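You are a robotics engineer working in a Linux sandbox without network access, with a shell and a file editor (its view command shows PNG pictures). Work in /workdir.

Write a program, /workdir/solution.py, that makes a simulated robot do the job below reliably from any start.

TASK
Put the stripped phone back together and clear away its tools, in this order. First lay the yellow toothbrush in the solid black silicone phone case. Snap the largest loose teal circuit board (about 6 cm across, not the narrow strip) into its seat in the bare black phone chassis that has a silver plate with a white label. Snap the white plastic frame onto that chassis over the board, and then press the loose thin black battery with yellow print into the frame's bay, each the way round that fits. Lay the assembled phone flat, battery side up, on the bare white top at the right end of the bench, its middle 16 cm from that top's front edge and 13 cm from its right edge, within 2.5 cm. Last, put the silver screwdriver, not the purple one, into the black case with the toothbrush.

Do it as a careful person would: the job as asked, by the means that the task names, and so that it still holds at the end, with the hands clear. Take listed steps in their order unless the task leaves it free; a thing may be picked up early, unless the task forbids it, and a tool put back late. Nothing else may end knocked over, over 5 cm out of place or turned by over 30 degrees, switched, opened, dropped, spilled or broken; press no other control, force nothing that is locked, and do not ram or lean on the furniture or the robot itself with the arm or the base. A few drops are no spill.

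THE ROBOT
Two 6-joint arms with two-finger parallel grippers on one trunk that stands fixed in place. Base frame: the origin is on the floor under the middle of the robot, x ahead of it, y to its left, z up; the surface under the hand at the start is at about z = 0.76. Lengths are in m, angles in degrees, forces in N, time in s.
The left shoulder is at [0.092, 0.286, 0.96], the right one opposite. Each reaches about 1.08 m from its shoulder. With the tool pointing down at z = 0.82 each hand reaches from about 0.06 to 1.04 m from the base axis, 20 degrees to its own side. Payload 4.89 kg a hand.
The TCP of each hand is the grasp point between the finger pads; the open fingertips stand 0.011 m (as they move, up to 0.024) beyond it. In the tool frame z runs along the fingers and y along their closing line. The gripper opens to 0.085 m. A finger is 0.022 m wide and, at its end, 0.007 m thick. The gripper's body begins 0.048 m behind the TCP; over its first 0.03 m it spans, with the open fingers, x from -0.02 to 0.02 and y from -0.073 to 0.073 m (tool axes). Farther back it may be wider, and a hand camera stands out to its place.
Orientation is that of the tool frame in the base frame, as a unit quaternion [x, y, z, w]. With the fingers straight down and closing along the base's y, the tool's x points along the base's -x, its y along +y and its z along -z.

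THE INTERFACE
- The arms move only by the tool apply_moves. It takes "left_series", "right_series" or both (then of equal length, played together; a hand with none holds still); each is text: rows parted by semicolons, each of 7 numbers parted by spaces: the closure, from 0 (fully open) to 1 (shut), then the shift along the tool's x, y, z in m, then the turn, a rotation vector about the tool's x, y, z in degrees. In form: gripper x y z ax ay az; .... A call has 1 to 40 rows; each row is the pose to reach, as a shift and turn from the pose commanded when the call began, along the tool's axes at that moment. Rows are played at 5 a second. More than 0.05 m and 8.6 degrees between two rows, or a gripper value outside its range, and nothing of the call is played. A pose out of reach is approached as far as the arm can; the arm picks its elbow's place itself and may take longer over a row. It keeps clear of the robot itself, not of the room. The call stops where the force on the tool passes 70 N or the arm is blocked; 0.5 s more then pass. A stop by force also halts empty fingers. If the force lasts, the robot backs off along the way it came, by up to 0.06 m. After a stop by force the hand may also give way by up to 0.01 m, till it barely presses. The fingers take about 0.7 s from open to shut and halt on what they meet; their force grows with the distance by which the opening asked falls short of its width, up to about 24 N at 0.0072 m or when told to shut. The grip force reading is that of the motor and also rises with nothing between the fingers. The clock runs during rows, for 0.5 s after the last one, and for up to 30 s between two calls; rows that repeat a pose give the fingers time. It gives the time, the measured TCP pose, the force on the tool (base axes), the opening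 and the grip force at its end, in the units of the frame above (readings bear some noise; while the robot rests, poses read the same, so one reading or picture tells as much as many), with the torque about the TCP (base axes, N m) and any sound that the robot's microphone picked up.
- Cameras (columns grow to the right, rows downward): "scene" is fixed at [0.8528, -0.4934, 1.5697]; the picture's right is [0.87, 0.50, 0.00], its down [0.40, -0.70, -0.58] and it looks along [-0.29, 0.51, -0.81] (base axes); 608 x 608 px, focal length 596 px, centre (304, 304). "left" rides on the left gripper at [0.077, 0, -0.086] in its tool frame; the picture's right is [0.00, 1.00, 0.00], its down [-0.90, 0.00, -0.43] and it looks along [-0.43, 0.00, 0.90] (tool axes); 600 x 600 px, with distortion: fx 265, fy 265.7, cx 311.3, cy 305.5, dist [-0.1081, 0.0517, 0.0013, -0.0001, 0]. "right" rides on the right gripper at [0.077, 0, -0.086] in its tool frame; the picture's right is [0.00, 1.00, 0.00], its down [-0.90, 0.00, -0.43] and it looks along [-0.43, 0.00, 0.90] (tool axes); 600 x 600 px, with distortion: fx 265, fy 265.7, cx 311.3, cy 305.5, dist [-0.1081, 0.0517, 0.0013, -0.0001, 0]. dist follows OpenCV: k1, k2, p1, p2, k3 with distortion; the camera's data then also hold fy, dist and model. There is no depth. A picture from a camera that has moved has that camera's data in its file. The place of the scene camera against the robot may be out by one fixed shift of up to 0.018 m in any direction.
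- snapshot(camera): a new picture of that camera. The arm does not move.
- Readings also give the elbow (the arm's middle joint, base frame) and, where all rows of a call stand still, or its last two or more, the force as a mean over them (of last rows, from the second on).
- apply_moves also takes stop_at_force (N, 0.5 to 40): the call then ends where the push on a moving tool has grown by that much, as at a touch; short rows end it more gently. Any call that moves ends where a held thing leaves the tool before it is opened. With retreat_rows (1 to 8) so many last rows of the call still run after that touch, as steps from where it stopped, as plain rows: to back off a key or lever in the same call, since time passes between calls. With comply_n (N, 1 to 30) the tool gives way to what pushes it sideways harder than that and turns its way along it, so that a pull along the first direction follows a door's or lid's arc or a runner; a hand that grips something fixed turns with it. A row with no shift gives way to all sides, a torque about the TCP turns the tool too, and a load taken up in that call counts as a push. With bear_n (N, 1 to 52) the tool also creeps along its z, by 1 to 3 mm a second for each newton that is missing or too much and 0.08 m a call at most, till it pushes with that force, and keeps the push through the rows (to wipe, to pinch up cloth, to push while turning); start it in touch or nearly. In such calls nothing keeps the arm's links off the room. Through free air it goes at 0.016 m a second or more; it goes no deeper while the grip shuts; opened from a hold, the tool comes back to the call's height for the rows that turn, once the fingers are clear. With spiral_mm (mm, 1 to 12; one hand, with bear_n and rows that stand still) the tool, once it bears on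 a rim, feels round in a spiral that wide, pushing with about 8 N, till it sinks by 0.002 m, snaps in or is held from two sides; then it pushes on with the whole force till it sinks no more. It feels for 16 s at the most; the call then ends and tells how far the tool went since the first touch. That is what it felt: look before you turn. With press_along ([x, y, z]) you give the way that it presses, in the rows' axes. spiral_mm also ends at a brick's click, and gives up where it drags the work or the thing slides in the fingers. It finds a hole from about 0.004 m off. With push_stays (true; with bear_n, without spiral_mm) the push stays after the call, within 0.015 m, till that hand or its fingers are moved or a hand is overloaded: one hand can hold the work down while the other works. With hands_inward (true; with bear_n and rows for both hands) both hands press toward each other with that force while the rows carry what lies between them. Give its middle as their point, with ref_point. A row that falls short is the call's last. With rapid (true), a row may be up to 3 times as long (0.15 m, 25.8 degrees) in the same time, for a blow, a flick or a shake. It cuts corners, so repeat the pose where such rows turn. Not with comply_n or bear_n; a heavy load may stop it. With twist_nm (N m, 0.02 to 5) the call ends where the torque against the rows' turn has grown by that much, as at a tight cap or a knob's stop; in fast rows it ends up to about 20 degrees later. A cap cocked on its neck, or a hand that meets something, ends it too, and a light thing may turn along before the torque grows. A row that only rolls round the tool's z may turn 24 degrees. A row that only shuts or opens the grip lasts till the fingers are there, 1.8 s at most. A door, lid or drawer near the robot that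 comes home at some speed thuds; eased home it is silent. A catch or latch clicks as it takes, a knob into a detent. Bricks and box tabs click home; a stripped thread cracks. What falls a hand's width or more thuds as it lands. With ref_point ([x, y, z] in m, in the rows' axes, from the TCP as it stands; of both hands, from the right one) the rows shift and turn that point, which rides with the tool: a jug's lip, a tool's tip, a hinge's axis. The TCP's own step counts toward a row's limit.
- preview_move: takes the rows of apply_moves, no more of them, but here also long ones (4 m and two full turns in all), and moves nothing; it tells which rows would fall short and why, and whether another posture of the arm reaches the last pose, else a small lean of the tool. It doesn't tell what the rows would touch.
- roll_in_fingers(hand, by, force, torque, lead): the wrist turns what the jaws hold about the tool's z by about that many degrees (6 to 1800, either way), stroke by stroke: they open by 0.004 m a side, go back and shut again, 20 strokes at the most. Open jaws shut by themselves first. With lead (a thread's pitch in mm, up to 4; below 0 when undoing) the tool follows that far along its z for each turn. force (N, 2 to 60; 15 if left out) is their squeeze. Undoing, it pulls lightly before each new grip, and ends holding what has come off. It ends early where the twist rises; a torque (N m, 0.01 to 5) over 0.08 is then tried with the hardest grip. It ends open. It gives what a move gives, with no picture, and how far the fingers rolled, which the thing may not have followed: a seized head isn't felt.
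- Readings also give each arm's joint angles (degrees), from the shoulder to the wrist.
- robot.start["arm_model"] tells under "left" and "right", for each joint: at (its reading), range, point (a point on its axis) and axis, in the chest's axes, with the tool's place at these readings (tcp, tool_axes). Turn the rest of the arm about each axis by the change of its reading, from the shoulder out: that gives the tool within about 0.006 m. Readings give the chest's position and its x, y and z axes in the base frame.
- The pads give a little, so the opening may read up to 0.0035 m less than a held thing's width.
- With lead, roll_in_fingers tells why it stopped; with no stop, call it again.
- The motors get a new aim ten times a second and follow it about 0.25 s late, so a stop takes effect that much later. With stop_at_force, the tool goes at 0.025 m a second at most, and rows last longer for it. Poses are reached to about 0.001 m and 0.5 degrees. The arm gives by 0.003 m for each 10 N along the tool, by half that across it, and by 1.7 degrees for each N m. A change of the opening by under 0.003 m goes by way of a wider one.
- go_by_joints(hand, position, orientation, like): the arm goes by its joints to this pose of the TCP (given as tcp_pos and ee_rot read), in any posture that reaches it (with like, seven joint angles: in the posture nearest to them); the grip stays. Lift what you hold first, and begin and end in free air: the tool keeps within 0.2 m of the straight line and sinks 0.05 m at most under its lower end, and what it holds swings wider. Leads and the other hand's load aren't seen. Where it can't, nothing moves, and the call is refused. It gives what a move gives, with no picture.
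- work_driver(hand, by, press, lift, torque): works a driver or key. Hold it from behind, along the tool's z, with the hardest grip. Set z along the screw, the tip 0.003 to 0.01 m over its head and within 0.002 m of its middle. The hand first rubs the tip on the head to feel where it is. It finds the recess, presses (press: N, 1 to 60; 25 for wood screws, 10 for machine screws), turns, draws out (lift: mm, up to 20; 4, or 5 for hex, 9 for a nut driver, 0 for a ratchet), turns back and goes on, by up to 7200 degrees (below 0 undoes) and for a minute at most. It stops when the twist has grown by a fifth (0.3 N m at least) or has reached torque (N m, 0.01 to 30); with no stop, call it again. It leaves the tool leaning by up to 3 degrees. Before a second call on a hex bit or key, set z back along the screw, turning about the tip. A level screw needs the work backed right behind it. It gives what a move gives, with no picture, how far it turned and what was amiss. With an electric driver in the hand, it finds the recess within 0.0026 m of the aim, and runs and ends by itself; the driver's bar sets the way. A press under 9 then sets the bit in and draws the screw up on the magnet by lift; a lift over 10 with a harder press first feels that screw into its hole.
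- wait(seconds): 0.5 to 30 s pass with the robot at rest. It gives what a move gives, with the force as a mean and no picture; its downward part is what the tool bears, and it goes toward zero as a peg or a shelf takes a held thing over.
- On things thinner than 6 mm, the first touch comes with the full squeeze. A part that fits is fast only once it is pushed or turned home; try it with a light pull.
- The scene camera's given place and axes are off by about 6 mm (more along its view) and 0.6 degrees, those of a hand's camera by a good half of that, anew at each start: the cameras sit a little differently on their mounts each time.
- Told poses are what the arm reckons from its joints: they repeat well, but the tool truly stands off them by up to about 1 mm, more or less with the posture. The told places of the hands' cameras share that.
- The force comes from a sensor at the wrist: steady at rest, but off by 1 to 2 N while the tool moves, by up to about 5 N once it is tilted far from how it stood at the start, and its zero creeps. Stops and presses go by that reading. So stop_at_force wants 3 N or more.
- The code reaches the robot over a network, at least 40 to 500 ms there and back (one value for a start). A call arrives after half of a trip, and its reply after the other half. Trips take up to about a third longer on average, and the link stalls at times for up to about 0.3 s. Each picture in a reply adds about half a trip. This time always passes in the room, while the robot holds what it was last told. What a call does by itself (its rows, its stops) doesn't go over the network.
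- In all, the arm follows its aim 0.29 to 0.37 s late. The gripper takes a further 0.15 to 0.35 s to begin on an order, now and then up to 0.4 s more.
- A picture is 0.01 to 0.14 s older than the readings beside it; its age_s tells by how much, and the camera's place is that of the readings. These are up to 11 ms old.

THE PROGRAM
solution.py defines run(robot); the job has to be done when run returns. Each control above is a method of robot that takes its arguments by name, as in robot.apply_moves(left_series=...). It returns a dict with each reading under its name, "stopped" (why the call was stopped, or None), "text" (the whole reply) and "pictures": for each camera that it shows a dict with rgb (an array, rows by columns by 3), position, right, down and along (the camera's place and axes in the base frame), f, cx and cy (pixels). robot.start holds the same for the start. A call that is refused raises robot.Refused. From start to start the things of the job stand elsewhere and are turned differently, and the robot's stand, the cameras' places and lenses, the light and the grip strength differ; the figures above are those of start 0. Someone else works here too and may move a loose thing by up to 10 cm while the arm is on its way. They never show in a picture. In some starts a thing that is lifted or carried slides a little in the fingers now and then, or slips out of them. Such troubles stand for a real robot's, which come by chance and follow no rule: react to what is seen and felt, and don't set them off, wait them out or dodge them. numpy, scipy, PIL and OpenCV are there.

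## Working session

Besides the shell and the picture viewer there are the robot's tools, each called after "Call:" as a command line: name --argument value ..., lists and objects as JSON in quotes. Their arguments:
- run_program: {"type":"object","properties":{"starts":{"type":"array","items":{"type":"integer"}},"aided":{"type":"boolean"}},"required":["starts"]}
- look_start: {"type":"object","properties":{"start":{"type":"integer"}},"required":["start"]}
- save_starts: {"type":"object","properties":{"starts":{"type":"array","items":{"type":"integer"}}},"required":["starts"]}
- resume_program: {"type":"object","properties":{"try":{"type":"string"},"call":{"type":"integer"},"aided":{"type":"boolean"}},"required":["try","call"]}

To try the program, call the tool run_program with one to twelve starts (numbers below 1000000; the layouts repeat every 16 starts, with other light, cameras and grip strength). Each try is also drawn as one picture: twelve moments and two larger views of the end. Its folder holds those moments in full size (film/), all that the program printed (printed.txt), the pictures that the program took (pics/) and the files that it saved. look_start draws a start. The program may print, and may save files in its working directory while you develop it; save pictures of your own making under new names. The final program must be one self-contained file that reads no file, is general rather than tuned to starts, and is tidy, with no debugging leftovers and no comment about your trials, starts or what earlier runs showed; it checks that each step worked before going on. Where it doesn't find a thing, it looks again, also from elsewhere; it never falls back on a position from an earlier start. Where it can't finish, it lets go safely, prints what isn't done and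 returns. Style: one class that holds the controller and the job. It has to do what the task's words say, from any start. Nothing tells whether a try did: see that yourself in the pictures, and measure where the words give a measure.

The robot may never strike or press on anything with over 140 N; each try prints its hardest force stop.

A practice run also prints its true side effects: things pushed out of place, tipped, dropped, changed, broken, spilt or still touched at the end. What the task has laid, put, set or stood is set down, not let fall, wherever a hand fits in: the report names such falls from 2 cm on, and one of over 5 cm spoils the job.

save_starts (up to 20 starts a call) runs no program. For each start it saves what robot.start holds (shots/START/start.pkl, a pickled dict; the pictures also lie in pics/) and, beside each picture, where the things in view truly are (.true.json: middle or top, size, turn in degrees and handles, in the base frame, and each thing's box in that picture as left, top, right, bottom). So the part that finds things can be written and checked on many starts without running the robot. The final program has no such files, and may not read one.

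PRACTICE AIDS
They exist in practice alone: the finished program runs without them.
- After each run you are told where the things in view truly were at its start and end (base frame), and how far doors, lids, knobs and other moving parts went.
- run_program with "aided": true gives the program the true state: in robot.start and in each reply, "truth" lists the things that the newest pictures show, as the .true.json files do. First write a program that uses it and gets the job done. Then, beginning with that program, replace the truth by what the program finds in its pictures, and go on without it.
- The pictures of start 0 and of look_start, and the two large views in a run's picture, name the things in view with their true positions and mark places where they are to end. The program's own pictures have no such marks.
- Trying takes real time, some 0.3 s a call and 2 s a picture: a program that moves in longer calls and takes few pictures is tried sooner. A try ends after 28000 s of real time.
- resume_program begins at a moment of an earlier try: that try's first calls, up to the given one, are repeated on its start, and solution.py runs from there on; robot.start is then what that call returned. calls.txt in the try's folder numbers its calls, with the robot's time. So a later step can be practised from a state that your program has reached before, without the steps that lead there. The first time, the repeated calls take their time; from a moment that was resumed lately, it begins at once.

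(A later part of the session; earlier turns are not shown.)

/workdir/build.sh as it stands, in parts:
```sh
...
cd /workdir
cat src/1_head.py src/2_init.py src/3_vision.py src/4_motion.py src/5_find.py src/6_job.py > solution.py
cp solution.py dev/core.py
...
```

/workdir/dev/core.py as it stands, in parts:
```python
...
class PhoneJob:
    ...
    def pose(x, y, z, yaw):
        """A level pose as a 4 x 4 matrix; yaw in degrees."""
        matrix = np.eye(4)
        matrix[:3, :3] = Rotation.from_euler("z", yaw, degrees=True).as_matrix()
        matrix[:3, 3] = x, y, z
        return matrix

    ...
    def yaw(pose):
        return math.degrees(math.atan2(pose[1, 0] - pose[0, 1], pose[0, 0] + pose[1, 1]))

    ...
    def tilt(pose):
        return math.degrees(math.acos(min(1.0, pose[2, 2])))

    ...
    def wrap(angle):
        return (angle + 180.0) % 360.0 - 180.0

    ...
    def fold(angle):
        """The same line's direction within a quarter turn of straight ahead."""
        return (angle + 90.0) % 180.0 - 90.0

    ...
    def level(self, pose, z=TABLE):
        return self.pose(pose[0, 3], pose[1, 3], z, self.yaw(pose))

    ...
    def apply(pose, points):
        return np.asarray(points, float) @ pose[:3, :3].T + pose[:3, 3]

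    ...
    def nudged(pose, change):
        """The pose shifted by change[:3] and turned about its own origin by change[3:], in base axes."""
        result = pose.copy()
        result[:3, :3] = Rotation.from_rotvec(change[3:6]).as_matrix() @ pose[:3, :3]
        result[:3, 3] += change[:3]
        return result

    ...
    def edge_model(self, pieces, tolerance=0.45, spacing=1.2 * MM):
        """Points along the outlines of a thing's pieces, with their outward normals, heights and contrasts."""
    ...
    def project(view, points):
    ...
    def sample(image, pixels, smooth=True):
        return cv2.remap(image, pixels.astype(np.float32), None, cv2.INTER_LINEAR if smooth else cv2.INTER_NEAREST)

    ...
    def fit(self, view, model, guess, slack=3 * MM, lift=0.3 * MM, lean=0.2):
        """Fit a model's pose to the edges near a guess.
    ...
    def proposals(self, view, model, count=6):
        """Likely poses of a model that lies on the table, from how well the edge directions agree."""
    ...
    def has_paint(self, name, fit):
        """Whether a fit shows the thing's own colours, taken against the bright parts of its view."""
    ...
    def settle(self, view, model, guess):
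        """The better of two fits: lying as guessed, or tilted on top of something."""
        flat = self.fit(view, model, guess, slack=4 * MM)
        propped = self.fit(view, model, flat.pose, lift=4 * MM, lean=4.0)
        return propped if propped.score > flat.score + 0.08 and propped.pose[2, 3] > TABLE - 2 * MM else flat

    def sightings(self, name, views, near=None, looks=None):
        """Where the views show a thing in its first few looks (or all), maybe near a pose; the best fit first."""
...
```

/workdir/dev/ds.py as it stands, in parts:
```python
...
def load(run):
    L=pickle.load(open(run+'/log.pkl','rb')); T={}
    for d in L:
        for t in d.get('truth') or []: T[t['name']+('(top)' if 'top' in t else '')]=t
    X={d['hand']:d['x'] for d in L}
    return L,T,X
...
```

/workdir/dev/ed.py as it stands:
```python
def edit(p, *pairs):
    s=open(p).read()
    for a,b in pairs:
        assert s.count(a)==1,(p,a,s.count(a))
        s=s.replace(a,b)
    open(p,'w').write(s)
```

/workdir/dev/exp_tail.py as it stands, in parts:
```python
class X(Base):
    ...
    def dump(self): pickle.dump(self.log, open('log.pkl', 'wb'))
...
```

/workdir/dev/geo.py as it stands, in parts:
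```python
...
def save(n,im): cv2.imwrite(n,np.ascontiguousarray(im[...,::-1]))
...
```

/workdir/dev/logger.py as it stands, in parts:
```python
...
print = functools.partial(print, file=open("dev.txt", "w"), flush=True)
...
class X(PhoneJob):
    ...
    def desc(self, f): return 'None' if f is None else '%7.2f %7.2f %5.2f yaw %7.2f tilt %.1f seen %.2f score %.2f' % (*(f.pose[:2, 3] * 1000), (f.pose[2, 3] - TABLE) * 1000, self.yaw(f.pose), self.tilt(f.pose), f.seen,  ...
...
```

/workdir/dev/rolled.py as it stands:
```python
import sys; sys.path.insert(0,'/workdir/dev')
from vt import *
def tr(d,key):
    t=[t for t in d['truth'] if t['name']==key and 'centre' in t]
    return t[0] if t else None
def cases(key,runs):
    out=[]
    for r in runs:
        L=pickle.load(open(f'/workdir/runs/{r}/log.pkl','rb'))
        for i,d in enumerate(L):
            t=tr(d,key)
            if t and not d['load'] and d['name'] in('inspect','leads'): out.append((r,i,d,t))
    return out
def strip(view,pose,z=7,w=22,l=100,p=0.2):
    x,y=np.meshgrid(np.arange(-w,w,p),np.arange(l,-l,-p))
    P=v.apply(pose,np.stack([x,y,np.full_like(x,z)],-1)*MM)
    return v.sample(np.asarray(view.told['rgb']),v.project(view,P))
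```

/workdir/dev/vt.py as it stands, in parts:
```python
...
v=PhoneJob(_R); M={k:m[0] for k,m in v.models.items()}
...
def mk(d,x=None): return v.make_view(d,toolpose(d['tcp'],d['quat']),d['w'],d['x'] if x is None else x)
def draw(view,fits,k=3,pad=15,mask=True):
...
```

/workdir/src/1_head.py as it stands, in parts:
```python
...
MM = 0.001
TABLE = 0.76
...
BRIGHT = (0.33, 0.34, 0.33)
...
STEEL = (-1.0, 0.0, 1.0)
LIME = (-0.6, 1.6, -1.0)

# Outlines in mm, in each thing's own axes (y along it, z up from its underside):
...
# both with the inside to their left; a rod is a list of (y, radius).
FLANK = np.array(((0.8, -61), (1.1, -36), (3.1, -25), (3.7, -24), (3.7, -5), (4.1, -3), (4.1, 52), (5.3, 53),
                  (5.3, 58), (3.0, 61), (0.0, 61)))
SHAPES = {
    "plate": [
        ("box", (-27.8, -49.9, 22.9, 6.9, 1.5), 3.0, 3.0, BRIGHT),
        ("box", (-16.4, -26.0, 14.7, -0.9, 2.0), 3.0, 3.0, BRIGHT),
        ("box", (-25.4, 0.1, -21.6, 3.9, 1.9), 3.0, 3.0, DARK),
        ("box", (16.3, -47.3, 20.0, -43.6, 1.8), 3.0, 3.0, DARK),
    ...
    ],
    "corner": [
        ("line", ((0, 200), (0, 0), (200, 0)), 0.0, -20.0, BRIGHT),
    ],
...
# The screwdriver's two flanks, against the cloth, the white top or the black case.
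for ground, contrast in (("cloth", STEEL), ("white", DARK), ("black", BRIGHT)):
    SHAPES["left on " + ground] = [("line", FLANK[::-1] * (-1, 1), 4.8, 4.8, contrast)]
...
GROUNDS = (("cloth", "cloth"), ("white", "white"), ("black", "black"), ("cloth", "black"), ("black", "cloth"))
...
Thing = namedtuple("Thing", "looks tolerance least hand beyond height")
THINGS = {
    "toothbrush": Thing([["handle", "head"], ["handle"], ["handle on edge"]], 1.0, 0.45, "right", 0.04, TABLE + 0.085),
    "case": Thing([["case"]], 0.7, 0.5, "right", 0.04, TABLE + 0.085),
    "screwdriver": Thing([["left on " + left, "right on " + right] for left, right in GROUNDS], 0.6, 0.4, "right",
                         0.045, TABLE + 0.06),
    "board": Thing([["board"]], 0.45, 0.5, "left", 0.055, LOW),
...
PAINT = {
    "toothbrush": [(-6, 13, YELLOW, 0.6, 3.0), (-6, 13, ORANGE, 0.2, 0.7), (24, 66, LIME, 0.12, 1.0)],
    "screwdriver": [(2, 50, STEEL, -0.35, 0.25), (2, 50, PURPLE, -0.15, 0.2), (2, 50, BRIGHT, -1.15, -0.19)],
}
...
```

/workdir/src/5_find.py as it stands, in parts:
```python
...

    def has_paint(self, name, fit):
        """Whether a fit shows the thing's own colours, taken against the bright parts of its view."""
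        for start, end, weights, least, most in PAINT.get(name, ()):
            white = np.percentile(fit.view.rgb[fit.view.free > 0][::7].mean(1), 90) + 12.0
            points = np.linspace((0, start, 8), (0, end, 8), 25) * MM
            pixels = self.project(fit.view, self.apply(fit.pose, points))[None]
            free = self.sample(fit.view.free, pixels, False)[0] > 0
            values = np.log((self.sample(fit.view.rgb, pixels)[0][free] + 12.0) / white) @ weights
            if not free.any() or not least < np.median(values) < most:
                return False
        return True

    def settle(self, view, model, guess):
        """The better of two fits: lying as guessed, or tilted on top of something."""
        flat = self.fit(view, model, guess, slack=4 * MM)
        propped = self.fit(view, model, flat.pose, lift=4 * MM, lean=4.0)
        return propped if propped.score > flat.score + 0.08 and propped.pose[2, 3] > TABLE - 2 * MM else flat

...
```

```bash
cd /workdir && python3 - <<'EOF'
import sys; sys.path.insert(0,'dev')
from ed import edit
edit('src/1_head.py',
('''    "corner": [
''','''    "cap": [
        ("line", ((3.5, 52.3), (-3.5, 52.3)), 8.0, 8.0, BRIGHT),
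    ],
    "corner": [
'''),
('''(3.7, -5), (4.1, -3), (4.1, 52), (5.3, 53),
                  (5.3, 58), (3.0, 61), (0.0, 61)))''','''(3.7, -5), (4.1, -3), (3.7, 2), (3.8, 30),
                  (4.5, 52), (5.3, 53), (5.3, 58), (3.0, 61), (0.0, 61)))'''),
('''Thing([["left on " + left, "right on " + right] for left, right in GROUNDS], 0.6, 0.4, "right",
                         0.045, TABLE + 0.06),''','''Thing([["cap", "left on " + left, "right on " + right] for left, right in GROUNDS], 0.6, 0.4,
                         "right", 0.045, TABLE + 0.06),'''))
EOF
./build.sh && cd dev && cat > s5.py <<'EOF'
from rolled import *
import sys
v.in_work_area=lambda p:True
part=int(sys.argv[1])
D=pickle.load(open(f'/workdir/dev/sd{part}.pkl','rb')); out=[]
for r,i,d,t,_ in D:
    view=mk(d); F=[]
    for k,m in enumerate(v.models['screwdriver']):
        G=v.proposals(view,m)
        for y in (4,180):
            p=v.pose(*(np.array(t['centre'][:2])),TABLE,t['yaw']+y); G.append(p)
        for j,g in enumerate(G):
            f=v.settle(view,m,g)
            if f.score>0.25 and f.seen>0.35: F.append((k,j,f.pose,f.score,f.seen,v.has_paint('screwdriver',f)))
    out.append((r,i,d,t,F))
pickle.dump(out,open(f'/workdir/dev/se{part}.pkl','wb'))
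EOF
(OMP_NUM_THREADS=1 timeout 560 python3 s5.py 0 & OMP_NUM_THREADS=1 timeout 560 python3 s5.py 1; wait)
cat > s6.py <<'EOF'
from rolled import *
import sys
def med(view,pose,a,b,z=8):
    P=v.apply(pose,np.linspace((0,a,z),(0,b,z),25)*MM); px=v.project(view,P)[None]
    fr=v.sample(view.free,px,False)[0]>0
    return np.median(np.log(v.sample(view.rgb,px)[0][fr]+12).mean(1)) if fr.any() else np.nan
for tag in ('sd','se'):
    D=pickle.load(open(f'/workdir/dev/{tag}0.pkl','rb'))+pickle.load(open(f'/workdir/dev/{tag}1.pkl','rb'))
    T=[];Fa=[];miss=[]
    for r,i,d,t,F in D:
        c=np.array(t['centre'][:2]); view=mk(d)
        near=[f for f in F if np.linalg.norm(f[2][:2,3]-c)<0.012 and abs(v.fold(v.yaw(f[2])-t['yaw']))<12 and f[4]>0.85]
        far=[f for f in F if f[5] and f[3]>0.3 and not(np.linalg.norm(f[2][:2,3]-c)<0.07 and abs(v.fold(v.yaw(f[2])-t['yaw']))<15)]
        def ft(f):
            h=med(view,f[2],20,45); return med(view,f[2],54,59)-h,med(view,f[2],-34,-22)-h,f[3]
        if near:
            b=max(near,key=lambda f:f[3]); T.append(ft(b)); x=T[-1]
            if tag=='se' and not(x[0]<-0.2 and x[1]>-0.05): print(r,i,np.round(x,2))
        else: miss.append(r[4:]+':%d'%i)
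        Fa+=[ft(f) for f in far]
    T=np.array(T);Fa=np.array(Fa); print(tag,len(T),len(Fa),miss)
    for q in (0,5,25,50,75,95,100): print(q,np.nanpercentile(T,q,axis=0).round(2),np.nanpercentile(Fa,q,axis=0).round(2))
    for a,b in((-0.15,-9),(-0.15,-0.1),(-0.2,-0.05),(-0.2,0.05)):
        ok=lambda A:((A[:,0]<a)&(A[:,1]>b))
        print(a,b,ok(T).mean().round(2),ok(Fa).mean().round(3),np.sort(Fa[ok(Fa),2])[-8:].round(2))
EOF
python3 s6.py
```

```text
sd 96 244 ['start3:24', 'start8:87', 'start8:89', 'start8:90', 'start8:91', 'start8:93', 'start8:94', 'start8:98', 'start8:99', 'start8:100', 'start8:102', 'start0:25', 'start0:26', 'start0:27', 'start2:92']
0 [-1.71 -1.05  0.34] [-1.12 -1.88  0.3 ]
5 [-0.75 -0.14  0.39] [-0.3  -1.05  0.31]
25 [-0.62  0.25  0.5 ] [-0.07 -0.84  0.34]
50 [-0.52  0.38  0.53] [ 0.09 -0.38  0.38]
75 [-0.4   0.5   0.58] [0.29 0.06 0.43]
95 [-0.1   0.77  0.71] [0.51 0.22 0.59]
100 [0.22 1.06 0.76] [1.13 0.62 0.69]
-0.15 -9 0.86 0.135 [0.43 0.44 0.46 0.51 0.53 0.55 0.57 0.62]
-0.15 -0.1 0.83 0.066 [0.36 0.39 0.4  0.41 0.44 0.53 0.57 0.62]
-0.2 -0.05 0.81 0.049 [0.33 0.36 0.36 0.39 0.4  0.41 0.44 0.53]
-0.2 0.05 0.8 0.037 [0.33 0.33 0.33 0.36 0.36 0.41 0.44 0.53]
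016_start0 14 [-0.09 -0.08  0.49]
016_start4 14 [ 0.2  -0.3   0.38]
017_start3 24 [0.21 0.06 0.34]
017_start9 14 [-0.1   0.55  0.69]
017_start9 18 [0.   0.41 0.64]
019_start11 20 [0.29 0.74 0.47]
019_start11 28 [-1.09 -0.56  0.65]
019_start9 26 [-0.03 -0.32  0.43]
019_start9 27 [ 0.08 -1.05  0.42]
020_start8 89 [0.12 0.33 0.42]
020_start8 99 [0.03 0.04 0.53]
016_start2 14 [ 0.26 -0.32  0.38]
016_start7 14 [ 0.2  -0.05  0.38]
017_start0 18 [-0.13  0.19  0.62]
017_start15 13 [-0.14  0.38  0.52]
019_start0 25 [0.34 0.7  0.36]
019_start0 26 [0.64 0.77 0.41]
019_start0 27 [ 0.04 -0.68  0.32]
se 103 272 ['start9:14', 'start8:87', 'start8:91', 'start8:92', 'start8:93', 'start8:98', 'start8:100', 'start8:102']
0 [-1.67 -1.05  0.3 ] [-1.74 -1.69  0.3 ]
5 [-0.81 -0.28  0.38] [-0.32 -0.97  0.31]
25 [-0.63  0.25  0.49] [-0.07 -0.68  0.33]
50 [-0.48  0.4   0.52] [ 0.1  -0.35  0.36]
75 [-0.29  0.54  0.6 ] [0.29 0.08 0.39]
95 [0.2  0.77 0.7 ] [0.54 0.34 0.51]
100 [0.64 1.04 0.74] [1.14 0.98 0.7 ]
-0.15 -9 0.83 0.132 [0.4  0.41 0.41 0.42 0.45 0.45 0.46 0.53]
-0.15 -0.1 0.83 0.085 [0.36 0.38 0.38 0.41 0.42 0.45 0.45 0.53]
-0.2 -0.05 0.83 0.062 [0.33 0.34 0.36 0.36 0.36 0.38 0.38 0.45]
-0.2 0.05 0.8 0.055 [0.33 0.33 0.33 0.34 0.36 0.36 0.38 0.45]
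```

```bash
cd /workdir && for f in runs/01[4-9]_start*/dev.txt runs/020*/dev.txt; do echo -n "$(echo $f | cut -d/ -f2 | sed 's/_start/:/') "; grep "LOCATED screwdriver" $f | awk '{printf "%s ", $NF}'; echo -n "| "; done; echo; echo; for n in toothbrush case board frame battery phone "chassis  " "chassis with board" "chassis with frame"; do echo -n "$n: "; cat runs/01[5-9]_start*/dev.txt runs/020*/dev.txt | grep "LOCATED $n" | awk '{print $NF}' | sort -n | awk '{a[NR]=$1} END {print NR, a[1], a[2], a[3], a[int(NR*0.1)+1], a[int(NR/2)], a[NR]}'; done
```

```text
014:1 | 014:10 0.54 0.63 | 014:12 0.56 0.69 | 014:13 0.57 0.68 | 014:14 0.52 0.65 | 014:5 0.59 0.56 | 015:0 | 015:1 | 015:3 | 015:5 | 015:6 | 015:8 | 016:0 | 016:2 | 016:4 | 016:7 | 016:9 | 017:0 | 017:11 | 017:15 | 017:3 0.58 0.50 0.47 | 017:4 | 017:9 | 019:0 0.54 0.63 0.64 | 019:11 0.60 0.68 | 019:15 0.55 0.41 0.48 | 019:2 0.63 0.56 | 019:3 0.52 0.58 | 019:4 0.55 0.60 | 019:7 | 019:9 0.54 0.67 | 020:1 0.42 0.46 0.50 0.57 0.41 | 020:10 0.51 | 020:2 0.54 0.43 0.47 | 020:8 0.62 0.40 0.42 0.52 0.58 0.50 0.52 0.50 0.54 | 

toothbrush: 46 0.46 0.58 0.60 0.67 0.75 0.87
case: 98 0.70 0.70 0.74 0.78 0.87 0.95
board: 115 0.81 0.82 0.82 0.84 0.90 0.94
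frame: 90 0.80 0.81 0.81 0.86 0.97 0.98
battery: 35 0.56 0.65 0.66 0.70 0.76 0.90
phone: 20 0.79 0.79 0.79 0.79 0.90 0.92
chassis  : 56 0.58 0.60 0.64 0.70 0.82 0.93
chassis with board: 40 0.61 0.63 0.64 0.66 0.85 0.89
chassis with frame: 16 0.92 0.93 0.93 0.93 0.95 0.97
```

```bash
cd /workdir/dev && cat > s6.py <<'EOF'
from rolled import *
import sys
def med(view,pose,a,b,q=50,z=8):
    P=v.apply(pose,np.linspace((0,a,z),(0,b,z),25)*MM); px=v.project(view,P)[None]
    fr=v.sample(view.free,px,False)[0]>0
    return np.percentile(np.log(v.sample(view.rgb,px)[0][fr]+12).mean(1),q) if fr.any() else np.nan
for tag in ('sd','se'):
    D=pickle.load(open(f'/workdir/dev/{tag}0.pkl','rb'))+pickle.load(open(f'/workdir/dev/{tag}1.pkl','rb'))
    R=[]
    for r,i,d,t,F in D:
        c=np.array(t['centre'][:2]); view=mk(d); rows=[]
        if np.linalg.norm(c-d['tcp'][:2])>0.09: vis=0
        else: vis=1
        for f in F:
            if not f[5]: continue
            dist=np.linalg.norm(f[2][:2,3]-c); al=abs(v.fold(v.yaw(f[2])-t['yaw']))
            l=v.apply(np.linalg.inv(v.level(f[2])),np.r_[c,TABLE])*1000
            kind=0 if dist<0.013 and al<12 else 1 if abs(l[0])<10 and al<15 and dist<.07 else 2
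            h=med(view,f[2],15,45); rows.append((kind,f[3],med(view,f[2],48,66,15)-h,med(view,f[2],-42,-18,85)-h,f[4]))
        R.append((r,i,vis,np.array(rows).reshape(-1,5)))
    for a,b in((9,-9),(-0.15,-9),(-0.15,0),(-0.2,0.1),(-0.25,0.15),(-0.3,0.2)):
        tb=[];fb=[];sb=[]
        for r,i,vis,A in R:
            ok=(A[:,2]<a)&(A[:,3]>b) if a<9 else np.ones(len(A),bool)
            m=lambda k:max(list(A[ok&(A[:,0]==k),1])+[0])
            if vis: tb.append(m(0))
            sb.append(m(1)); fb.append(m(2))
        tb,fb,sb=map(np.array,(tb,fb,sb))
        print(tag,a,b,'true>.4 %d >.34 %d of %d'%((tb>.4).sum(),(tb>.34).sum(),len(tb)),'false>.4 %d >.34 %d'%((fb>.4).sum(),(fb>.34).sum()),'shifted>.4 %d'%(sb>.4).sum(),np.sort(fb)[-5:].round(2))
EOF
python3 s6.py
```

```text
sd 9 -9 true>.4 75 >.34 79 of 90 false>.4 57 >.34 71 shifted>.4 70 [0.62 0.64 0.65 0.65 0.69]
sd -0.15 -9 true>.4 74 >.34 78 of 90 false>.4 12 >.34 21 shifted>.4 51 [0.45 0.55 0.57 0.58 0.62]
sd -0.15 0 true>.4 74 >.34 78 of 90 false>.4 8 >.34 13 shifted>.4 50 [0.44 0.44 0.57 0.58 0.62]
sd -0.2 0.1 true>.4 74 >.34 78 of 90 false>.4 5 >.34 7 shifted>.4 48 [0.4  0.41 0.44 0.53 0.57]
sd -0.25 0.15 true>.4 74 >.34 78 of 90 false>.4 2 >.34 4 shifted>.4 47 [0.32 0.36 0.38 0.41 0.44]
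sd -0.3 0.2 true>.4 74 >.34 77 of 90 false>.4 1 >.34 2 shifted>.4 43 [0.3  0.3  0.32 0.38 0.41]
se 9 -9 true>.4 81 >.34 83 of 90 false>.4 27 >.34 64 shifted>.4 62 [0.51 0.53 0.57 0.66 0.7 ]
se -0.15 -9 true>.4 79 >.34 81 of 90 false>.4 10 >.34 24 shifted>.4 42 [0.45 0.45 0.46 0.5  0.53]
se -0.15 0 true>.4 79 >.34 81 of 90 false>.4 7 >.34 16 shifted>.4 40 [0.43 0.45 0.45 0.5  0.53]
se -0.2 0.1 true>.4 79 >.34 81 of 90 false>.4 5 >.34 11 shifted>.4 34 [0.41 0.42 0.43 0.45 0.5 ]
se -0.25 0.15 true>.4 79 >.34 81 of 90 false>.4 4 >.34 7 shifted>.4 31 [0.36 0.41 0.42 0.42 0.43]
se -0.3 0.2 true>.4 79 >.34 81 of 90 false>.4 1 >.34 4 shifted>.4 26 [0.33 0.35 0.36 0.36 0.41]
```

```bash
cd /workdir && python3 - <<'EOF'
import sys; sys.path.insert(0,'dev')
from ed import edit
s=open('src/5_find.py').read()
a=s.index('    def has_paint'); b=s.index('    def settle')
s=s[:a]+'''    def paint_along(self, fit, start, end, weights, percentile=50):
        """The colour on a stretch of a thing's axis, against the bright parts of its view; nan if it is hidden."""
        white = np.percentile(fit.view.rgb[fit.view.free > 0][::7].mean(1), 90) + 12.0
        pixels = self.project(fit.view, self.apply(fit.pose, np.linspace((0, start, 8), (0, end, 8), 25) * MM))[None]
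        free = self.sample(fit.view.free, pixels, False)[0] > 0
        values = np.log((self.sample(fit.view.rgb, pixels)[0][free] + 12.0) / white) @ weights
        return np.percentile(values, percentile) if free.any() else math.nan

    def has_paint(self, name, fit):
        """Whether a fit shows the thing's own colours, and on the screwdriver its bright cone and its dark cap."""
        if not all(least < self.paint_along(fit, *stretch) < most for *stretch, least, most in PAINT.get(name, ())):
            return False
        if name != "screwdriver":
            return True
        cone, handle, cap = (self.paint_along(fit, start, end, BRIGHT, percentile)
                             for start, end, percentile in ((-42, -18, 85), (15, 45, 50), (48, 66, 15)))
        return cone > handle + 0.15 and cap < handle - 0.25

'''+s[b:]
open('src/5_find.py','w').write(s)
EOF
./build.sh && cd dev && cat > s7.py <<'EOF'
from rolled import *
L=pickle.load(open('/workdir/runs/020_start8/log.pkl','rb')); tiles=[]
for i in (85,89,90,92,93,94,99,100):
    d=L[i]; t=tr(d,'silver screwdriver'); view=mk(d)
    p=v.nudged(v.pose(*t['centre'][:2],TABLE+4.5*MM,t['yaw']+180),np.zeros(6)); p=p@np.block([[Rotation.from_euler('x',7.5,degrees=True).as_matrix(),np.zeros((3,1))],[np.zeros((1,3)),1]])
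    F=[v.fit(view,m,p,slack=4*MM) for m in v.models['screwdriver']]
    f=max(F,key=lambda f:f.score); print(i,[round(f.score,2) for f in F],desc(f),v.has_paint('screwdriver',f))
    im=draw(view,[f],k=2,pad=20,mask=False); tiles.append(cv2.resize(im,None,fx=500/im.shape[0],fy=500/im.shape[0]))
save('/workdir/dev/a.png',hs(tiles))
EOF
python3 s7.py
```

```text
85 [np.float64(0.06), np.float64(0.47), np.float64(0.21), np.float64(0.17), np.float64(0.09)]  780.55 -129.61  4.50 yaw  -72.17 tilt 7.5 seen 0.89 score 0.47 False
89 [np.float64(0.11), np.float64(0.4), np.float64(0.32), np.float64(0.24), np.float64(0.25)]  778.13 -132.08  4.50 yaw  -78.51 tilt 7.5 seen 1.00 score 0.40 False
90 [np.float64(0.09), np.float64(0.41), np.float64(0.32), np.float64(0.16), np.float64(0.16)]  780.21 -129.64  4.51 yaw  -72.90 tilt 7.5 seen 1.00 score 0.41 True
92 [np.float64(0.12), np.float64(0.36), np.float64(0.29), np.float64(0.24), np.float64(0.23)]  781.08 -130.82  4.51 yaw  -74.75 tilt 7.5 seen 1.00 score 0.36 True
93 [np.float64(0.1), np.float64(0.58), np.float64(0.25), np.float64(0.19), np.float64(0.06)]  793.68 -124.82  4.50 yaw  -72.15 tilt 7.5 seen 0.81 score 0.58 False
94 [np.float64(0.1), np.float64(0.41), np.float64(0.22), np.float64(0.18), np.float64(0.15)]  780.21 -129.17  4.51 yaw  -72.87 tilt 7.5 seen 1.00 score 0.41 True
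99 [np.float64(0.12), np.float64(0.56), np.float64(0.26), np.float64(0.34), np.float64(0.35)]  777.73 -129.56  4.50 yaw  -74.18 tilt 7.5 seen 1.00 score 0.56 True
100 [np.float64(0.1), np.float64(0.38), np.float64(0.32), np.float64(0.19), np.float64(0.14)]  785.30 -127.77  4.50 yaw  -72.68 tilt 7.5 seen 0.89 score 0.38 False
```

View /workdir/dev/a.png

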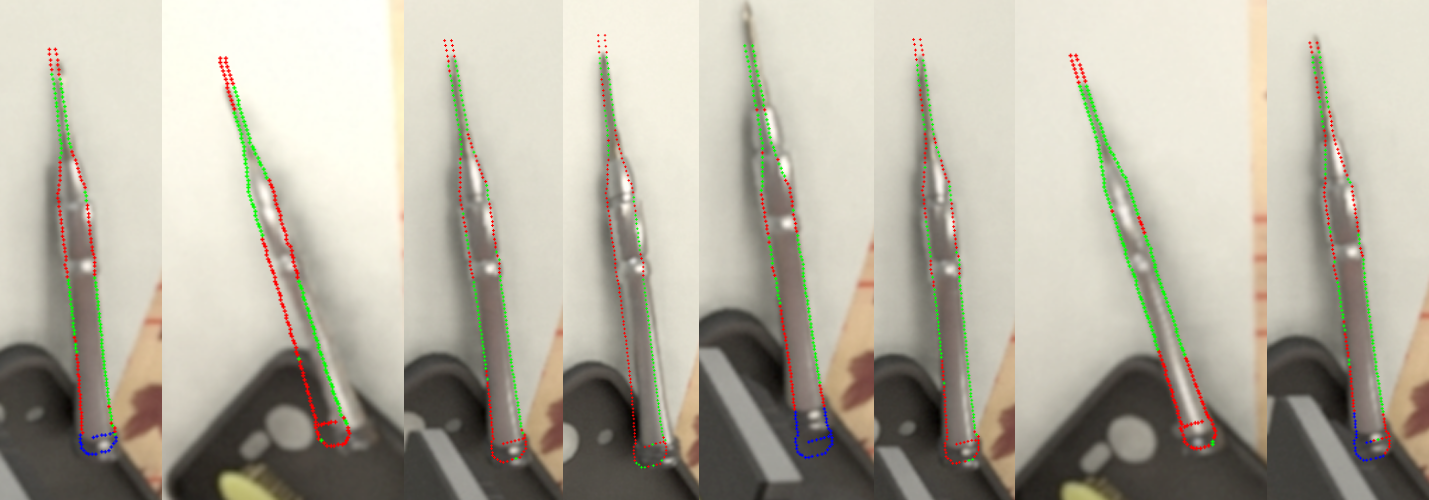

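```bash
cd /workdir/dev && cat > s8.py <<'EOF'
from rolled import *
import sys,core
v.in_work_area=lambda p:True
part=int(sys.argv[1])
D=pickle.load(open(f'/workdir/dev/sd{part}.pkl','rb')); out=[]
real=v.proposals
for r,i,d,t,_ in D:
    view=mk(d); res={}
    P=[real(view,m) for m in v.models['screwdriver']]
    for tol in (0.6,0.8,1.0):
        F=[]
        for k,l in enumerate(THINGS['screwdriver'].looks):
            m=v.edge_model(l,tol)
            for g in P[k]:
                f=v.settle(view,m,g)
                if f.score>0.28 and f.seen>0.35 and v.has_paint('screwdriver',f): F.append((k,f.pose,f.score,f.seen))
        res[tol]=F
    out.append((r,i,d['tcp'],d['name'],t,res))
pickle.dump(out,open(f'/workdir/dev/sf{part}.pkl','wb'))
EOF
(OMP_NUM_THREADS=1 timeout 575 python3 s8.py 0 & OMP_NUM_THREADS=1 timeout 575 python3 s8.py 1; wait)
cat > s9.py <<'EOF'
from rolled import *
D=pickle.load(open('/workdir/dev/sf0.pkl','rb'))+pickle.load(open('/workdir/dev/sf1.pkl','rb'))
for tol in (0.6,0.8,1.0):
    good=[];bad=[];none=[];fb=[];lat=[]
    for r,i,tcp,nm,t,res in D:
        c=np.array(t['centre'][:2]); F=sorted(res[tol],key=lambda f:-f[2]*min(f[3]+.3,1))
        def kind(f):
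            l=v.apply(np.linalg.inv(v.level(f[1])),np.r_[c,TABLE])*1000; al=abs(v.fold(v.yaw(f[1])-t['yaw']))
            return 0 if np.hypot(*l[:2])<13 and al<12 else 1 if abs(l[0])<10 and al<15 and abs(l[1])<70 else 2
        fb.append(max([f[2] for f in F if kind(f)==2]+[0]))
        if np.linalg.norm(c-tcp[:2])>0.09: continue
        tag=r[1:3]+':'+r[9:]+'/%d'%i
        if not F: none.append(tag)
        elif kind(F[0])==0: good.append(F[0][2])
        else: bad.append(tag+'(%d %.2f)'%(kind(F[0]),F[0][2]))
    print(tol,'good',len(good),np.percentile(good,(0,5,10,25,50)).round(2),'false',np.sort(fb)[-8:].round(2)); print('  bad',*bad); print('  none',*none)
EOF
python3 s9.py
```

```text
0.6 good 76 [0.4  0.45 0.48 0.51 0.52] false [0.33 0.35 0.36 0.36 0.41 0.42 0.42 0.43]
  bad 19:11/20(1 0.31) 19:9/26(1 0.78) 19:9/27(1 0.72) 20:8/89(2 0.30) 20:8/93(2 0.42) 20:8/99(2 0.28) 19:0/25(1 0.50) 19:0/26(2 0.41) 19:0/27(1 0.54) 19:3/18(1 0.51)
  none 20:8/90 20:8/94 20:8/100 20:2/92
0.8 good 76 [0.44 0.49 0.5  0.53 0.56] false [0.37 0.37 0.39 0.4  0.42 0.45 0.45 0.47]
  bad 19:11/20(1 0.37) 19:4/25(1 0.53) 19:9/26(1 0.81) 19:9/27(1 0.79) 20:8/89(2 0.30) 20:8/93(2 0.47) 20:8/99(2 0.28) 19:0/25(1 0.55) 19:0/26(2 0.45) 19:0/27(1 0.55)
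  none 20:8/90 20:8/94 20:8/100 20:2/92
1.0 good 76 [0.4  0.52 0.54 0.57 0.61] false [0.38 0.38 0.42 0.43 0.45 0.45 0.51 0.51]
  bad 19:4/25(1 0.61) 19:9/26(1 0.82) 19:9/27(1 0.80) 20:8/89(2 0.30) 20:8/93(2 0.38) 20:8/99(2 0.29) 19:0/25(1 0.58) 19:0/26(2 0.51) 19:0/27(1 0.62) 19:15/21(2 0.51)
  none 20:8/90 20:8/94 20:8/100 20:2/92
```

```bash
cd /workdir/dev && cat > s10.py <<'EOF'
from rolled import *
v.in_work_area=lambda p:True
tiles=[]
for r,i in (('019_start9',26),('019_start0',25),('019_start0',26),('019_start3',18),('020_start2',92),('019_start11',20)):
    d=pickle.load(open(f'/workdir/runs/{r}/log.pkl','rb'))[i]; t=tr(d,'silver screwdriver'); view=mk(d)
    F=v.sightings('screwdriver',[view]); print(r,i,t['centre'],t['yaw'],[desc(f) for f in F[:2]])
    im=draw(view,F[:2],k=1,pad=None,mask=False); p=v.project(view,np.array(t['centre'])).astype(int); cv2.circle(im,tuple(map(int,p)),4,(255,0,255),1)
    tiles.append(im[0:480,60:540])
save('/workdir/dev/a.png',vs([hs(tiles[:3]),hs(tiles[3:])]))
EOF
python3 s10.py
```

```text
019_start9 26 [0.828, -0.071, 0.769] 150.0 [' 830.97  -65.32 -0.02 yaw  -42.30 tilt 0.0 seen 1.00 score 0.78']
019_start0 25 [0.702, 0.002, 0.765] -51.0 [' 703.90    5.46  0.00 yaw  -37.75 tilt 0.0 seen 1.00 score 0.50']
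019_start0 26 [0.702, 0.002, 0.765] -51.0 [' 727.50    0.66  0.00 yaw  137.36 tilt 0.0 seen 1.00 score 0.41']
019_start3 18 [0.797, -0.044, 0.765] -63.0 [' 810.10  -36.28  0.00 yaw  -59.55 tilt 0.0 seen 1.00 score 0.51']
020_start2 92 [0.815, -0.114, 0.769] -45.0 []
019_start11 20 [0.696, -0.044, 0.765] -63.0 []
```

View /workdir/dev/a.png

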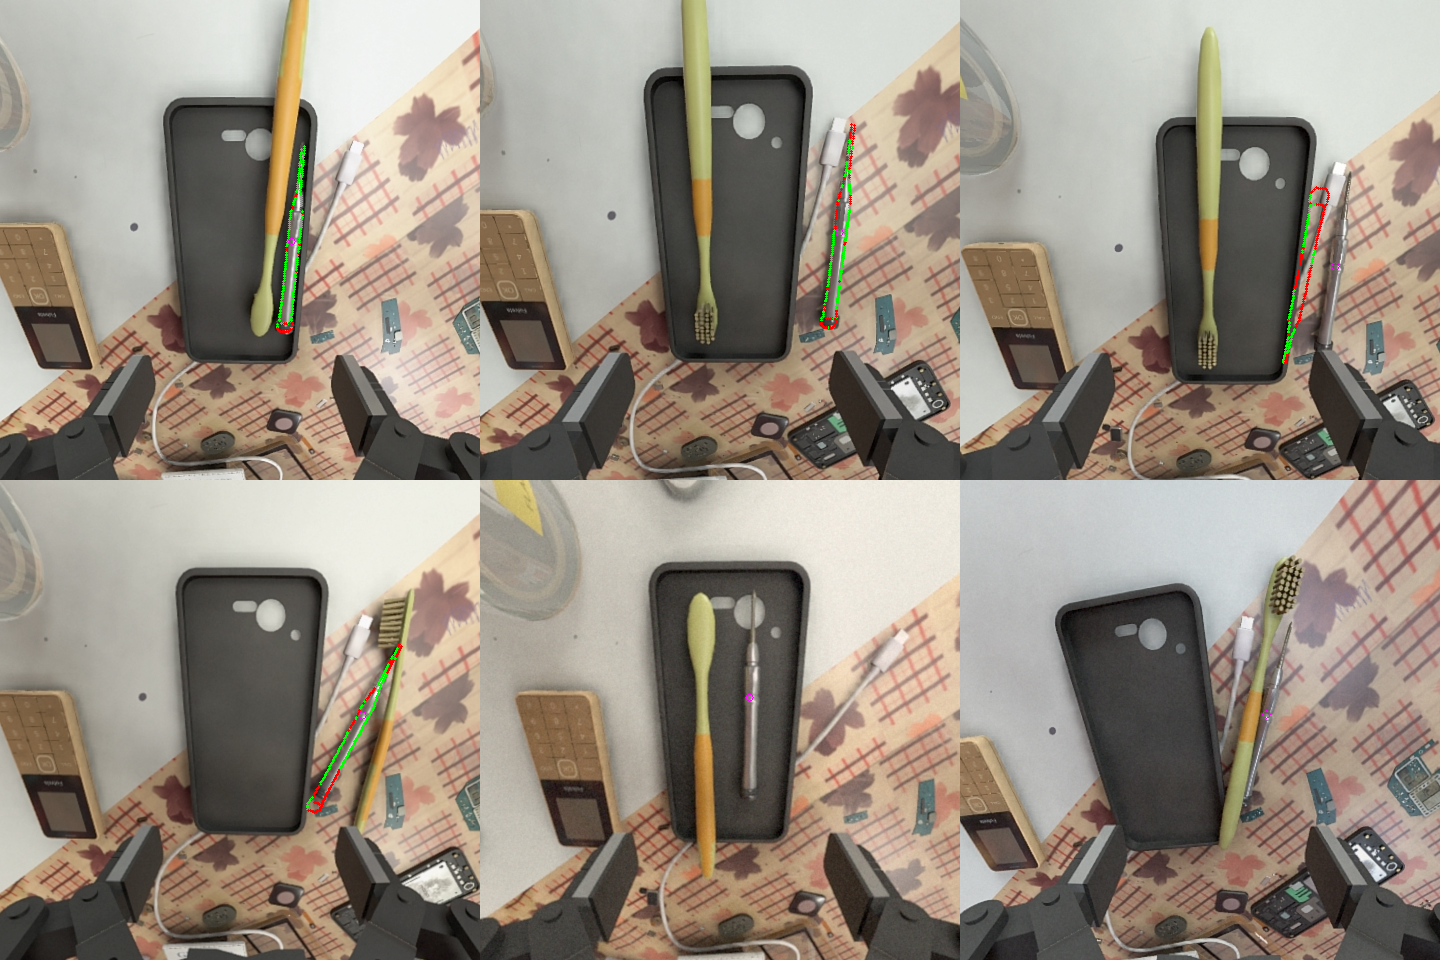

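```bash
cd /workdir/dev && cat > s11.py <<'EOF'
from rolled import *
import glob
v.in_work_area=lambda p:True
# every close view with the screwdriver in the case
for f in sorted(glob.glob('/workdir/runs/0*/log.pkl')):
    r=f.split('/')[-2]
    if r<'014': continue
    L=pickle.load(open(f,'rb'))
    for i,d in enumerate(L):
        if d['load'] or d['name']!='inspect' or not d['truth']: continue
        t=tr(d,'silver screwdriver')
        if not t or t['centre'][2]<0.7675 or t['tilt']<86 or np.linalg.norm(np.array(t['centre'][:2])-d['tcp'][:2])>0.07: continue
        view=mk(d); F=[v.settle(view,v.models['screwdriver'][2],g) for g in v.proposals(view,v.models['screwdriver'][2],3)]
        f=max(F,key=lambda f:f.score-10*max(np.linalg.norm(f.pose[:2,3]-t['centre'][:2])-0.012,0))
        c,h,k=(v.paint_along(f,a,b,BRIGHT,q) for a,b,q in ((-42,-18,85),(15,45,50),(48,66,15)))
        print(r,i,'%.0f'%(d['tcp'][2]*1000-760),'%.2f'%f.score,v.has_paint('screwdriver',f),np.round([v.paint_along(f,*s[:3]) for s in PAINT['screwdriver']]+[c-h,k-h],2))
EOF
timeout 570 python3 s11.py
```

```text
014_start10 61 85 0.65 True [-0.04  0.01 -0.63  0.51 -1.  ]
014_start10 62 60 0.71 True [-0.06  0.01 -0.69  0.58 -0.95]
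014_start12 57 84 0.72 True [-0.01  0.02 -0.51  0.43 -0.99]
014_start12 58 60 0.72 True [-0.02  0.04 -0.6   0.56 -0.96]
014_start13 59 84 0.59 True [-0.05  0.03 -0.58  0.52 -0.94]
014_start13 60 60 0.75 True [-0.07  0.04 -0.69  0.71 -0.85]
014_start14 66 85 0.65 True [-0.03  0.02 -0.51  0.52 -0.96]
014_start14 67 60 0.70 True [-0.04  0.02 -0.67  0.61 -0.86]
014_start5 66 85 0.67 True [-0.04 -0.01 -0.57  0.54 -0.95]
014_start5 67 60 0.67 True [-0.03 -0.01 -0.68  0.62 -0.91]
017_start3 74 60 0.42 False [-0.6  -0.27 -0.63 -0.07 -0.01]
017_start3 75 60 0.43 False [-0.6  -0.27 -0.67 -0.15 -1.06]
019_start0 37 85 0.76 True [-0.08  0.01 -0.55  0.6  -0.97]
019_start0 38 60 0.60 True [-0.12  0.03 -0.69  0.45 -0.88]
019_start0 39 85 0.64 True [-0.09  0.02 -0.58  0.62 -0.94]
019_start0 40 85 0.68 True [-0.07  0.02 -0.58  0.44 -0.88]
019_start11 34 86 0.64 True [-0.09  0.06 -0.65  0.5  -1.11]
019_start11 35 60 0.66 True [-0.13  0.08 -0.74  0.31 -1.28]
019_start11 36 60 0.66 True [-0.06  0.06 -0.63  0.53 -1.15]
019_start11 37 85 0.63 True [-0.05  0.06 -0.63  0.56 -1.22]
019_start11 38 85 0.64 True [ 0.01  0.03 -0.53  0.56 -1.25]
019_start2 26 85 0.54 True [-0.19  0.03 -0.69  0.54 -1.1 ]
019_start2 28 60 0.57 True [-0.19  0.04 -0.73  0.57 -1.08]
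019_start2 29 85 0.56 True [-0.2   0.03 -0.77  0.55 -1.02]
019_start3 32 85 0.43 False [-0.67 -0.28 -0.87  0.48  0.04]
019_start3 33 60 0.48 False [-0.67 -0.28 -0.91  0.44  0.04]
019_start3 35 60 0.40 False [-0.57 -0.27 -0.59  0.23  0.02]
019_start3 36 85 0.46 False [-0.56 -0.26 -0.58  0.21  0.07]
019_start3 37 85 0.39 False [-0.56 -0.24 -0.58  0.23  0.01]
019_start4 25 85 0.36 False [-0.5  -0.26 -0.43  0.04 -1.21]
019_start4 26 60 0.38 False [-0.51 -0.26 -0.45  0.03 -1.35]
019_start4 27 85 0.38 False [-0.5  -0.26 -0.43  0.05 -1.23]
019_start4 28 85 0.46 False [-0.54 -0.26 -0.57  0.1  -0.02]
019_start9 26 85 0.78 True [-0.04  0.   -0.33  0.36 -1.31]
019_start9 27 60 0.72 True [-0.06  0.01 -0.6   0.52 -1.12]
019_start9 28 85 0.76 True [-0.04  0.   -0.32  0.31 -1.25]
019_start9 29 86 0.65 True [-0.1   0.03 -0.7   0.54 -0.82]
020_start1 97 84 0.43 False [-1.14 -0.2  -0.7   0.25 -0.04]
020_start1 98 61 0.39 False [-0.52 -0.24 -0.57  0.1  -0.23]
020_start1 99 85 0.33 False [-0.46 -0.22 -0.47  0.05 -0.32]
020_start1 100 85 0.34 False [-0.53 -0.23 -0.63  0.01 -0.32]
020_start2 92 85 0.43 False [-1.14 -0.19 -0.68  0.22 -0.06]
020_start2 93 60 0.37 False [-1.19 -0.21 -0.69  0.12 -0.04]
020_start2 94 85 0.37 False [-1.13 -0.19 -0.69  0.2  -0.01]
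```

```bash
cd /workdir/dev && cat > s12.py <<'EOF'
from rolled import *
import glob,core
v.in_work_area=lambda p:True
C=[]
for f in sorted(glob.glob('/workdir/runs/0*/log.pkl')):
    r=f.split('/')[-2]
    if r<'014': continue
    L=pickle.load(open(f,'rb'))
    for i,d in enumerate(L):
        if d['load'] or d['name']!='inspect' or not d['truth']: continue
        t=tr(d,'silver screwdriver')
        if not t or t['centre'][2]<0.7675 or t['tilt']<86 or np.linalg.norm(np.array(t['centre'][:2])-d['tcp'][:2])>0.07: continue
        C.append((r,i,mk(d),t))
C=C[int(sys.argv[1])::2]
for con in (BRIGHT,(-0.25,-0.25,1.0),(0,-0.6,1.2),(-0.3,-0.3,1.3),(-0.4,-0.4,1.3)):
    core.SHAPES['l']=[("line", FLANK[::-1] * (-1, 1), 4.8, 4.8, con)]; core.SHAPES['r']=[("line", FLANK, 4.8, 4.8, con)]
    m=v.edge_model(['cap','l','r'],0.7); out=[]
    for r,i,view,t in C:
        P=v.proposals(view,m); F=[(k,v.settle(view,m,g)) for k,g in enumerate(P) if np.linalg.norm(g[:2,3]-t['centre'][:2])<0.016]
        F=[(k,f) for k,f in F if v.has_paint('screwdriver',f)]
        out.append('%d:%.2f'%(F[0][0],max(f.score for k,f in F)) if F else '------')
    print(np.round(con,2),*out)
EOF
(OMP_NUM_THREADS=1 timeout 575 python3 s12.py 0 >o0 & OMP_NUM_THREADS=1 timeout 575 python3 s12.py 1 >o1; wait); cat o0 o1
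```

```text
[0.33 0.34 0.33] 0:0.65 0:0.72 0:0.60 2:0.70 0:0.68 ------ 1:0.77 0:0.65 0:0.63 0:0.70 1:0.67 1:0.58 ------ ------ ------ 5:0.64 ------ 0:0.75 0:0.65 ------ ------ ------
[-0.25 -0.25  1.  ] 0:0.60 0:0.54 0:0.59 0:0.63 0:0.63 1:0.47 0:0.70 0:0.67 0:0.65 0:0.71 0:0.76 0:0.59 0:0.58 0:0.60 0:0.60 0:0.71 1:0.70 0:0.74 0:0.59 0:0.51 0:0.43 0:0.54
[ 0.  -0.6  1.2] 0:0.61 0:0.59 0:0.60 0:0.62 0:0.64 2:0.45 0:0.71 0:0.66 0:0.67 0:0.72 0:0.77 0:0.55 0:0.60 0:0.59 0:0.61 0:0.70 1:0.72 0:0.76 0:0.55 0:0.52 0:0.42 0:0.53
[-0.3 -0.3  1.3] 0:0.61 0:0.56 0:0.60 0:0.64 0:0.64 1:0.50 0:0.77 0:0.67 0:0.65 0:0.72 0:0.76 0:0.57 0:0.61 0:0.60 0:0.63 0:0.72 1:0.70 0:0.74 0:0.59 0:0.54 0:0.42 0:0.53
[-0.4 -0.4  1.3] 0:0.56 0:0.51 0:0.56 0:0.57 0:0.61 1:0.46 0:0.70 0:0.67 0:0.67 0:0.70 0:0.77 0:0.54 0:0.57 0:0.59 0:0.56 0:0.68 0:0.67 0:0.72 0:0.55 0:0.53 1:0.36 0:0.51
[0.33 0.34 0.33] 0:0.74 0:0.76 1:0.77 0:0.75 0:0.69 ------ 0:0.63 1:0.73 0:0.65 0:0.63 0:0.57 0:0.60 5:0.61 ------ ------ ------ 1:0.74 1:0.78 ------ ------ ------ ------
[-0.25 -0.25  1.  ] 0:0.75 0:0.67 0:0.71 0:0.75 0:0.66 3:0.47 0:0.65 0:0.70 0:0.66 0:0.67 0:0.58 0:0.58 0:0.64 0:0.57 3:0.41 ------ 0:0.76 0:0.75 0:0.52 0:0.51 0:0.49 0:0.47
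[ 0.  -0.6  1.2] 0:0.75 0:0.70 0:0.70 0:0.73 0:0.67 4:0.47 0:0.66 0:0.69 0:0.66 0:0.68 0:0.58 0:0.58 0:0.66 0:0.60 3:0.39 3:0.39 0:0.79 0:0.77 0:0.52 0:0.51 0:0.49 0:0.46
[-0.3 -0.3  1.3] 0:0.76 0:0.68 0:0.71 0:0.74 0:0.67 3:0.45 0:0.66 0:0.72 0:0.66 0:0.63 0:0.59 0:0.57 0:0.64 0:0.60 ------ 3:0.35 0:0.79 0:0.77 0:0.52 0:0.51 0:0.48 0:0.46
[-0.4 -0.4  1.3] 0:0.71 0:0.63 0:0.69 0:0.73 0:0.64 2:0.48 0:0.66 0:0.70 0:0.65 0:0.63 0:0.53 0:0.56 0:0.65 0:0.54 ------ 3:0.39 0:0.69 0:0.72 0:0.50 0:0.48 0:0.45 0:0.43
```

```bash
cd /workdir && python3 - <<'EOF'
import sys; sys.path.insert(0,'dev')
from ed import edit
edit('src/1_head.py',
('LIME = (-0.6, 1.6, -1.0)\n','SILVER = (0.0, -0.6, 1.2)\nLIME = (-0.6, 1.6, -1.0)\n'),
('("black", BRIGHT))','("black", SILVER))'),
('for left, right in GROUNDS], 0.6, 0.4,','for left, right in GROUNDS], 0.75, 0.42,'))
EOF
./build.sh && cd dev && cat > s13.py <<'EOF'
from rolled import *
L=pickle.load(open('/workdir/runs/020_start8/log.pkl','rb')); v.in_work_area=lambda p:True
m=v.models['screwdriver'][1]
for i in (85,89,90,92,93,94,99,100):
    d=L[i]; t=tr(d,'silver screwdriver'); view=mk(d)
    P=v.proposals(view,m,20); out=[]
    for k,g in enumerate(P):
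        if np.linalg.norm(g[:2,3]-t['centre'][:2])<0.025 and abs(v.wrap(v.yaw(g)+75))<15:
            f=v.settle(view,m,g); c,h,kk=(v.paint_along(f,a,b,BRIGHT,q) for a,b,q in ((-42,-18,85),(15,45,50),(48,66,15)))
            out.append('#%d %.0f %.0f z%.0f t%.0f %.2f %s %.2f %.2f %.2f'%(k,*(f.pose[:2,3]*1000),(f.pose[2,3]-TABLE)*1000,v.tilt(f.pose),f.score,v.has_paint('screwdriver',f),h,c-h,kk-h))
    print(i,d['name'],*out[:3],sep=' | ')
EOF
python3 s13.py
```

```text
85 | inspect | #0 775 -135 z0 t0 0.41 True -0.76 0.44 -1.65 | #1 774 -135 z0 t0 0.41 True -0.76 0.46 -1.65 | #8 773 -136 z-0 t0 0.40 True -0.76 0.51 -1.65
89 | leads
90 | inspect | #10 781 -133 z0 t0 0.34 True -0.89 0.30 -1.46 | #13 781 -133 z0 t0 0.35 True -0.89 0.27 -1.38 | #18 770 -136 z0 t0 0.29 True -0.80 0.46 -1.55
92 | inspect | #11 779 -134 z0 t0 0.37 False -0.78 0.13 -1.85 | #14 771 -136 z1 t1 0.40 True -0.78 0.64 -1.62 | #18 770 -132 z0 t0 0.33 False -0.84 0.56 -0.04
93 | inspect | #9 777 -134 z0 t0 0.40 True -0.84 0.37 -1.70 | #11 777 -134 z0 t0 0.41 True -0.83 0.37 -1.70 | #14 741 -146 z0 t0 0.18 False -0.84 0.84 -0.06
94 | inspect | #9 779 -133 z0 t0 0.39 True -0.86 0.20 -1.57 | #12 779 -133 z0 t0 0.38 True -0.86 0.19 -1.58 | #17 770 -136 z0 t0 0.33 True -0.78 0.49 -1.61
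99 | leads
100 | inspect | #10 779 -133 z0 t0 0.45 True -0.90 0.31 -1.59 | #13 778 -134 z0 t0 0.42 True -0.86 0.32 -1.67
```

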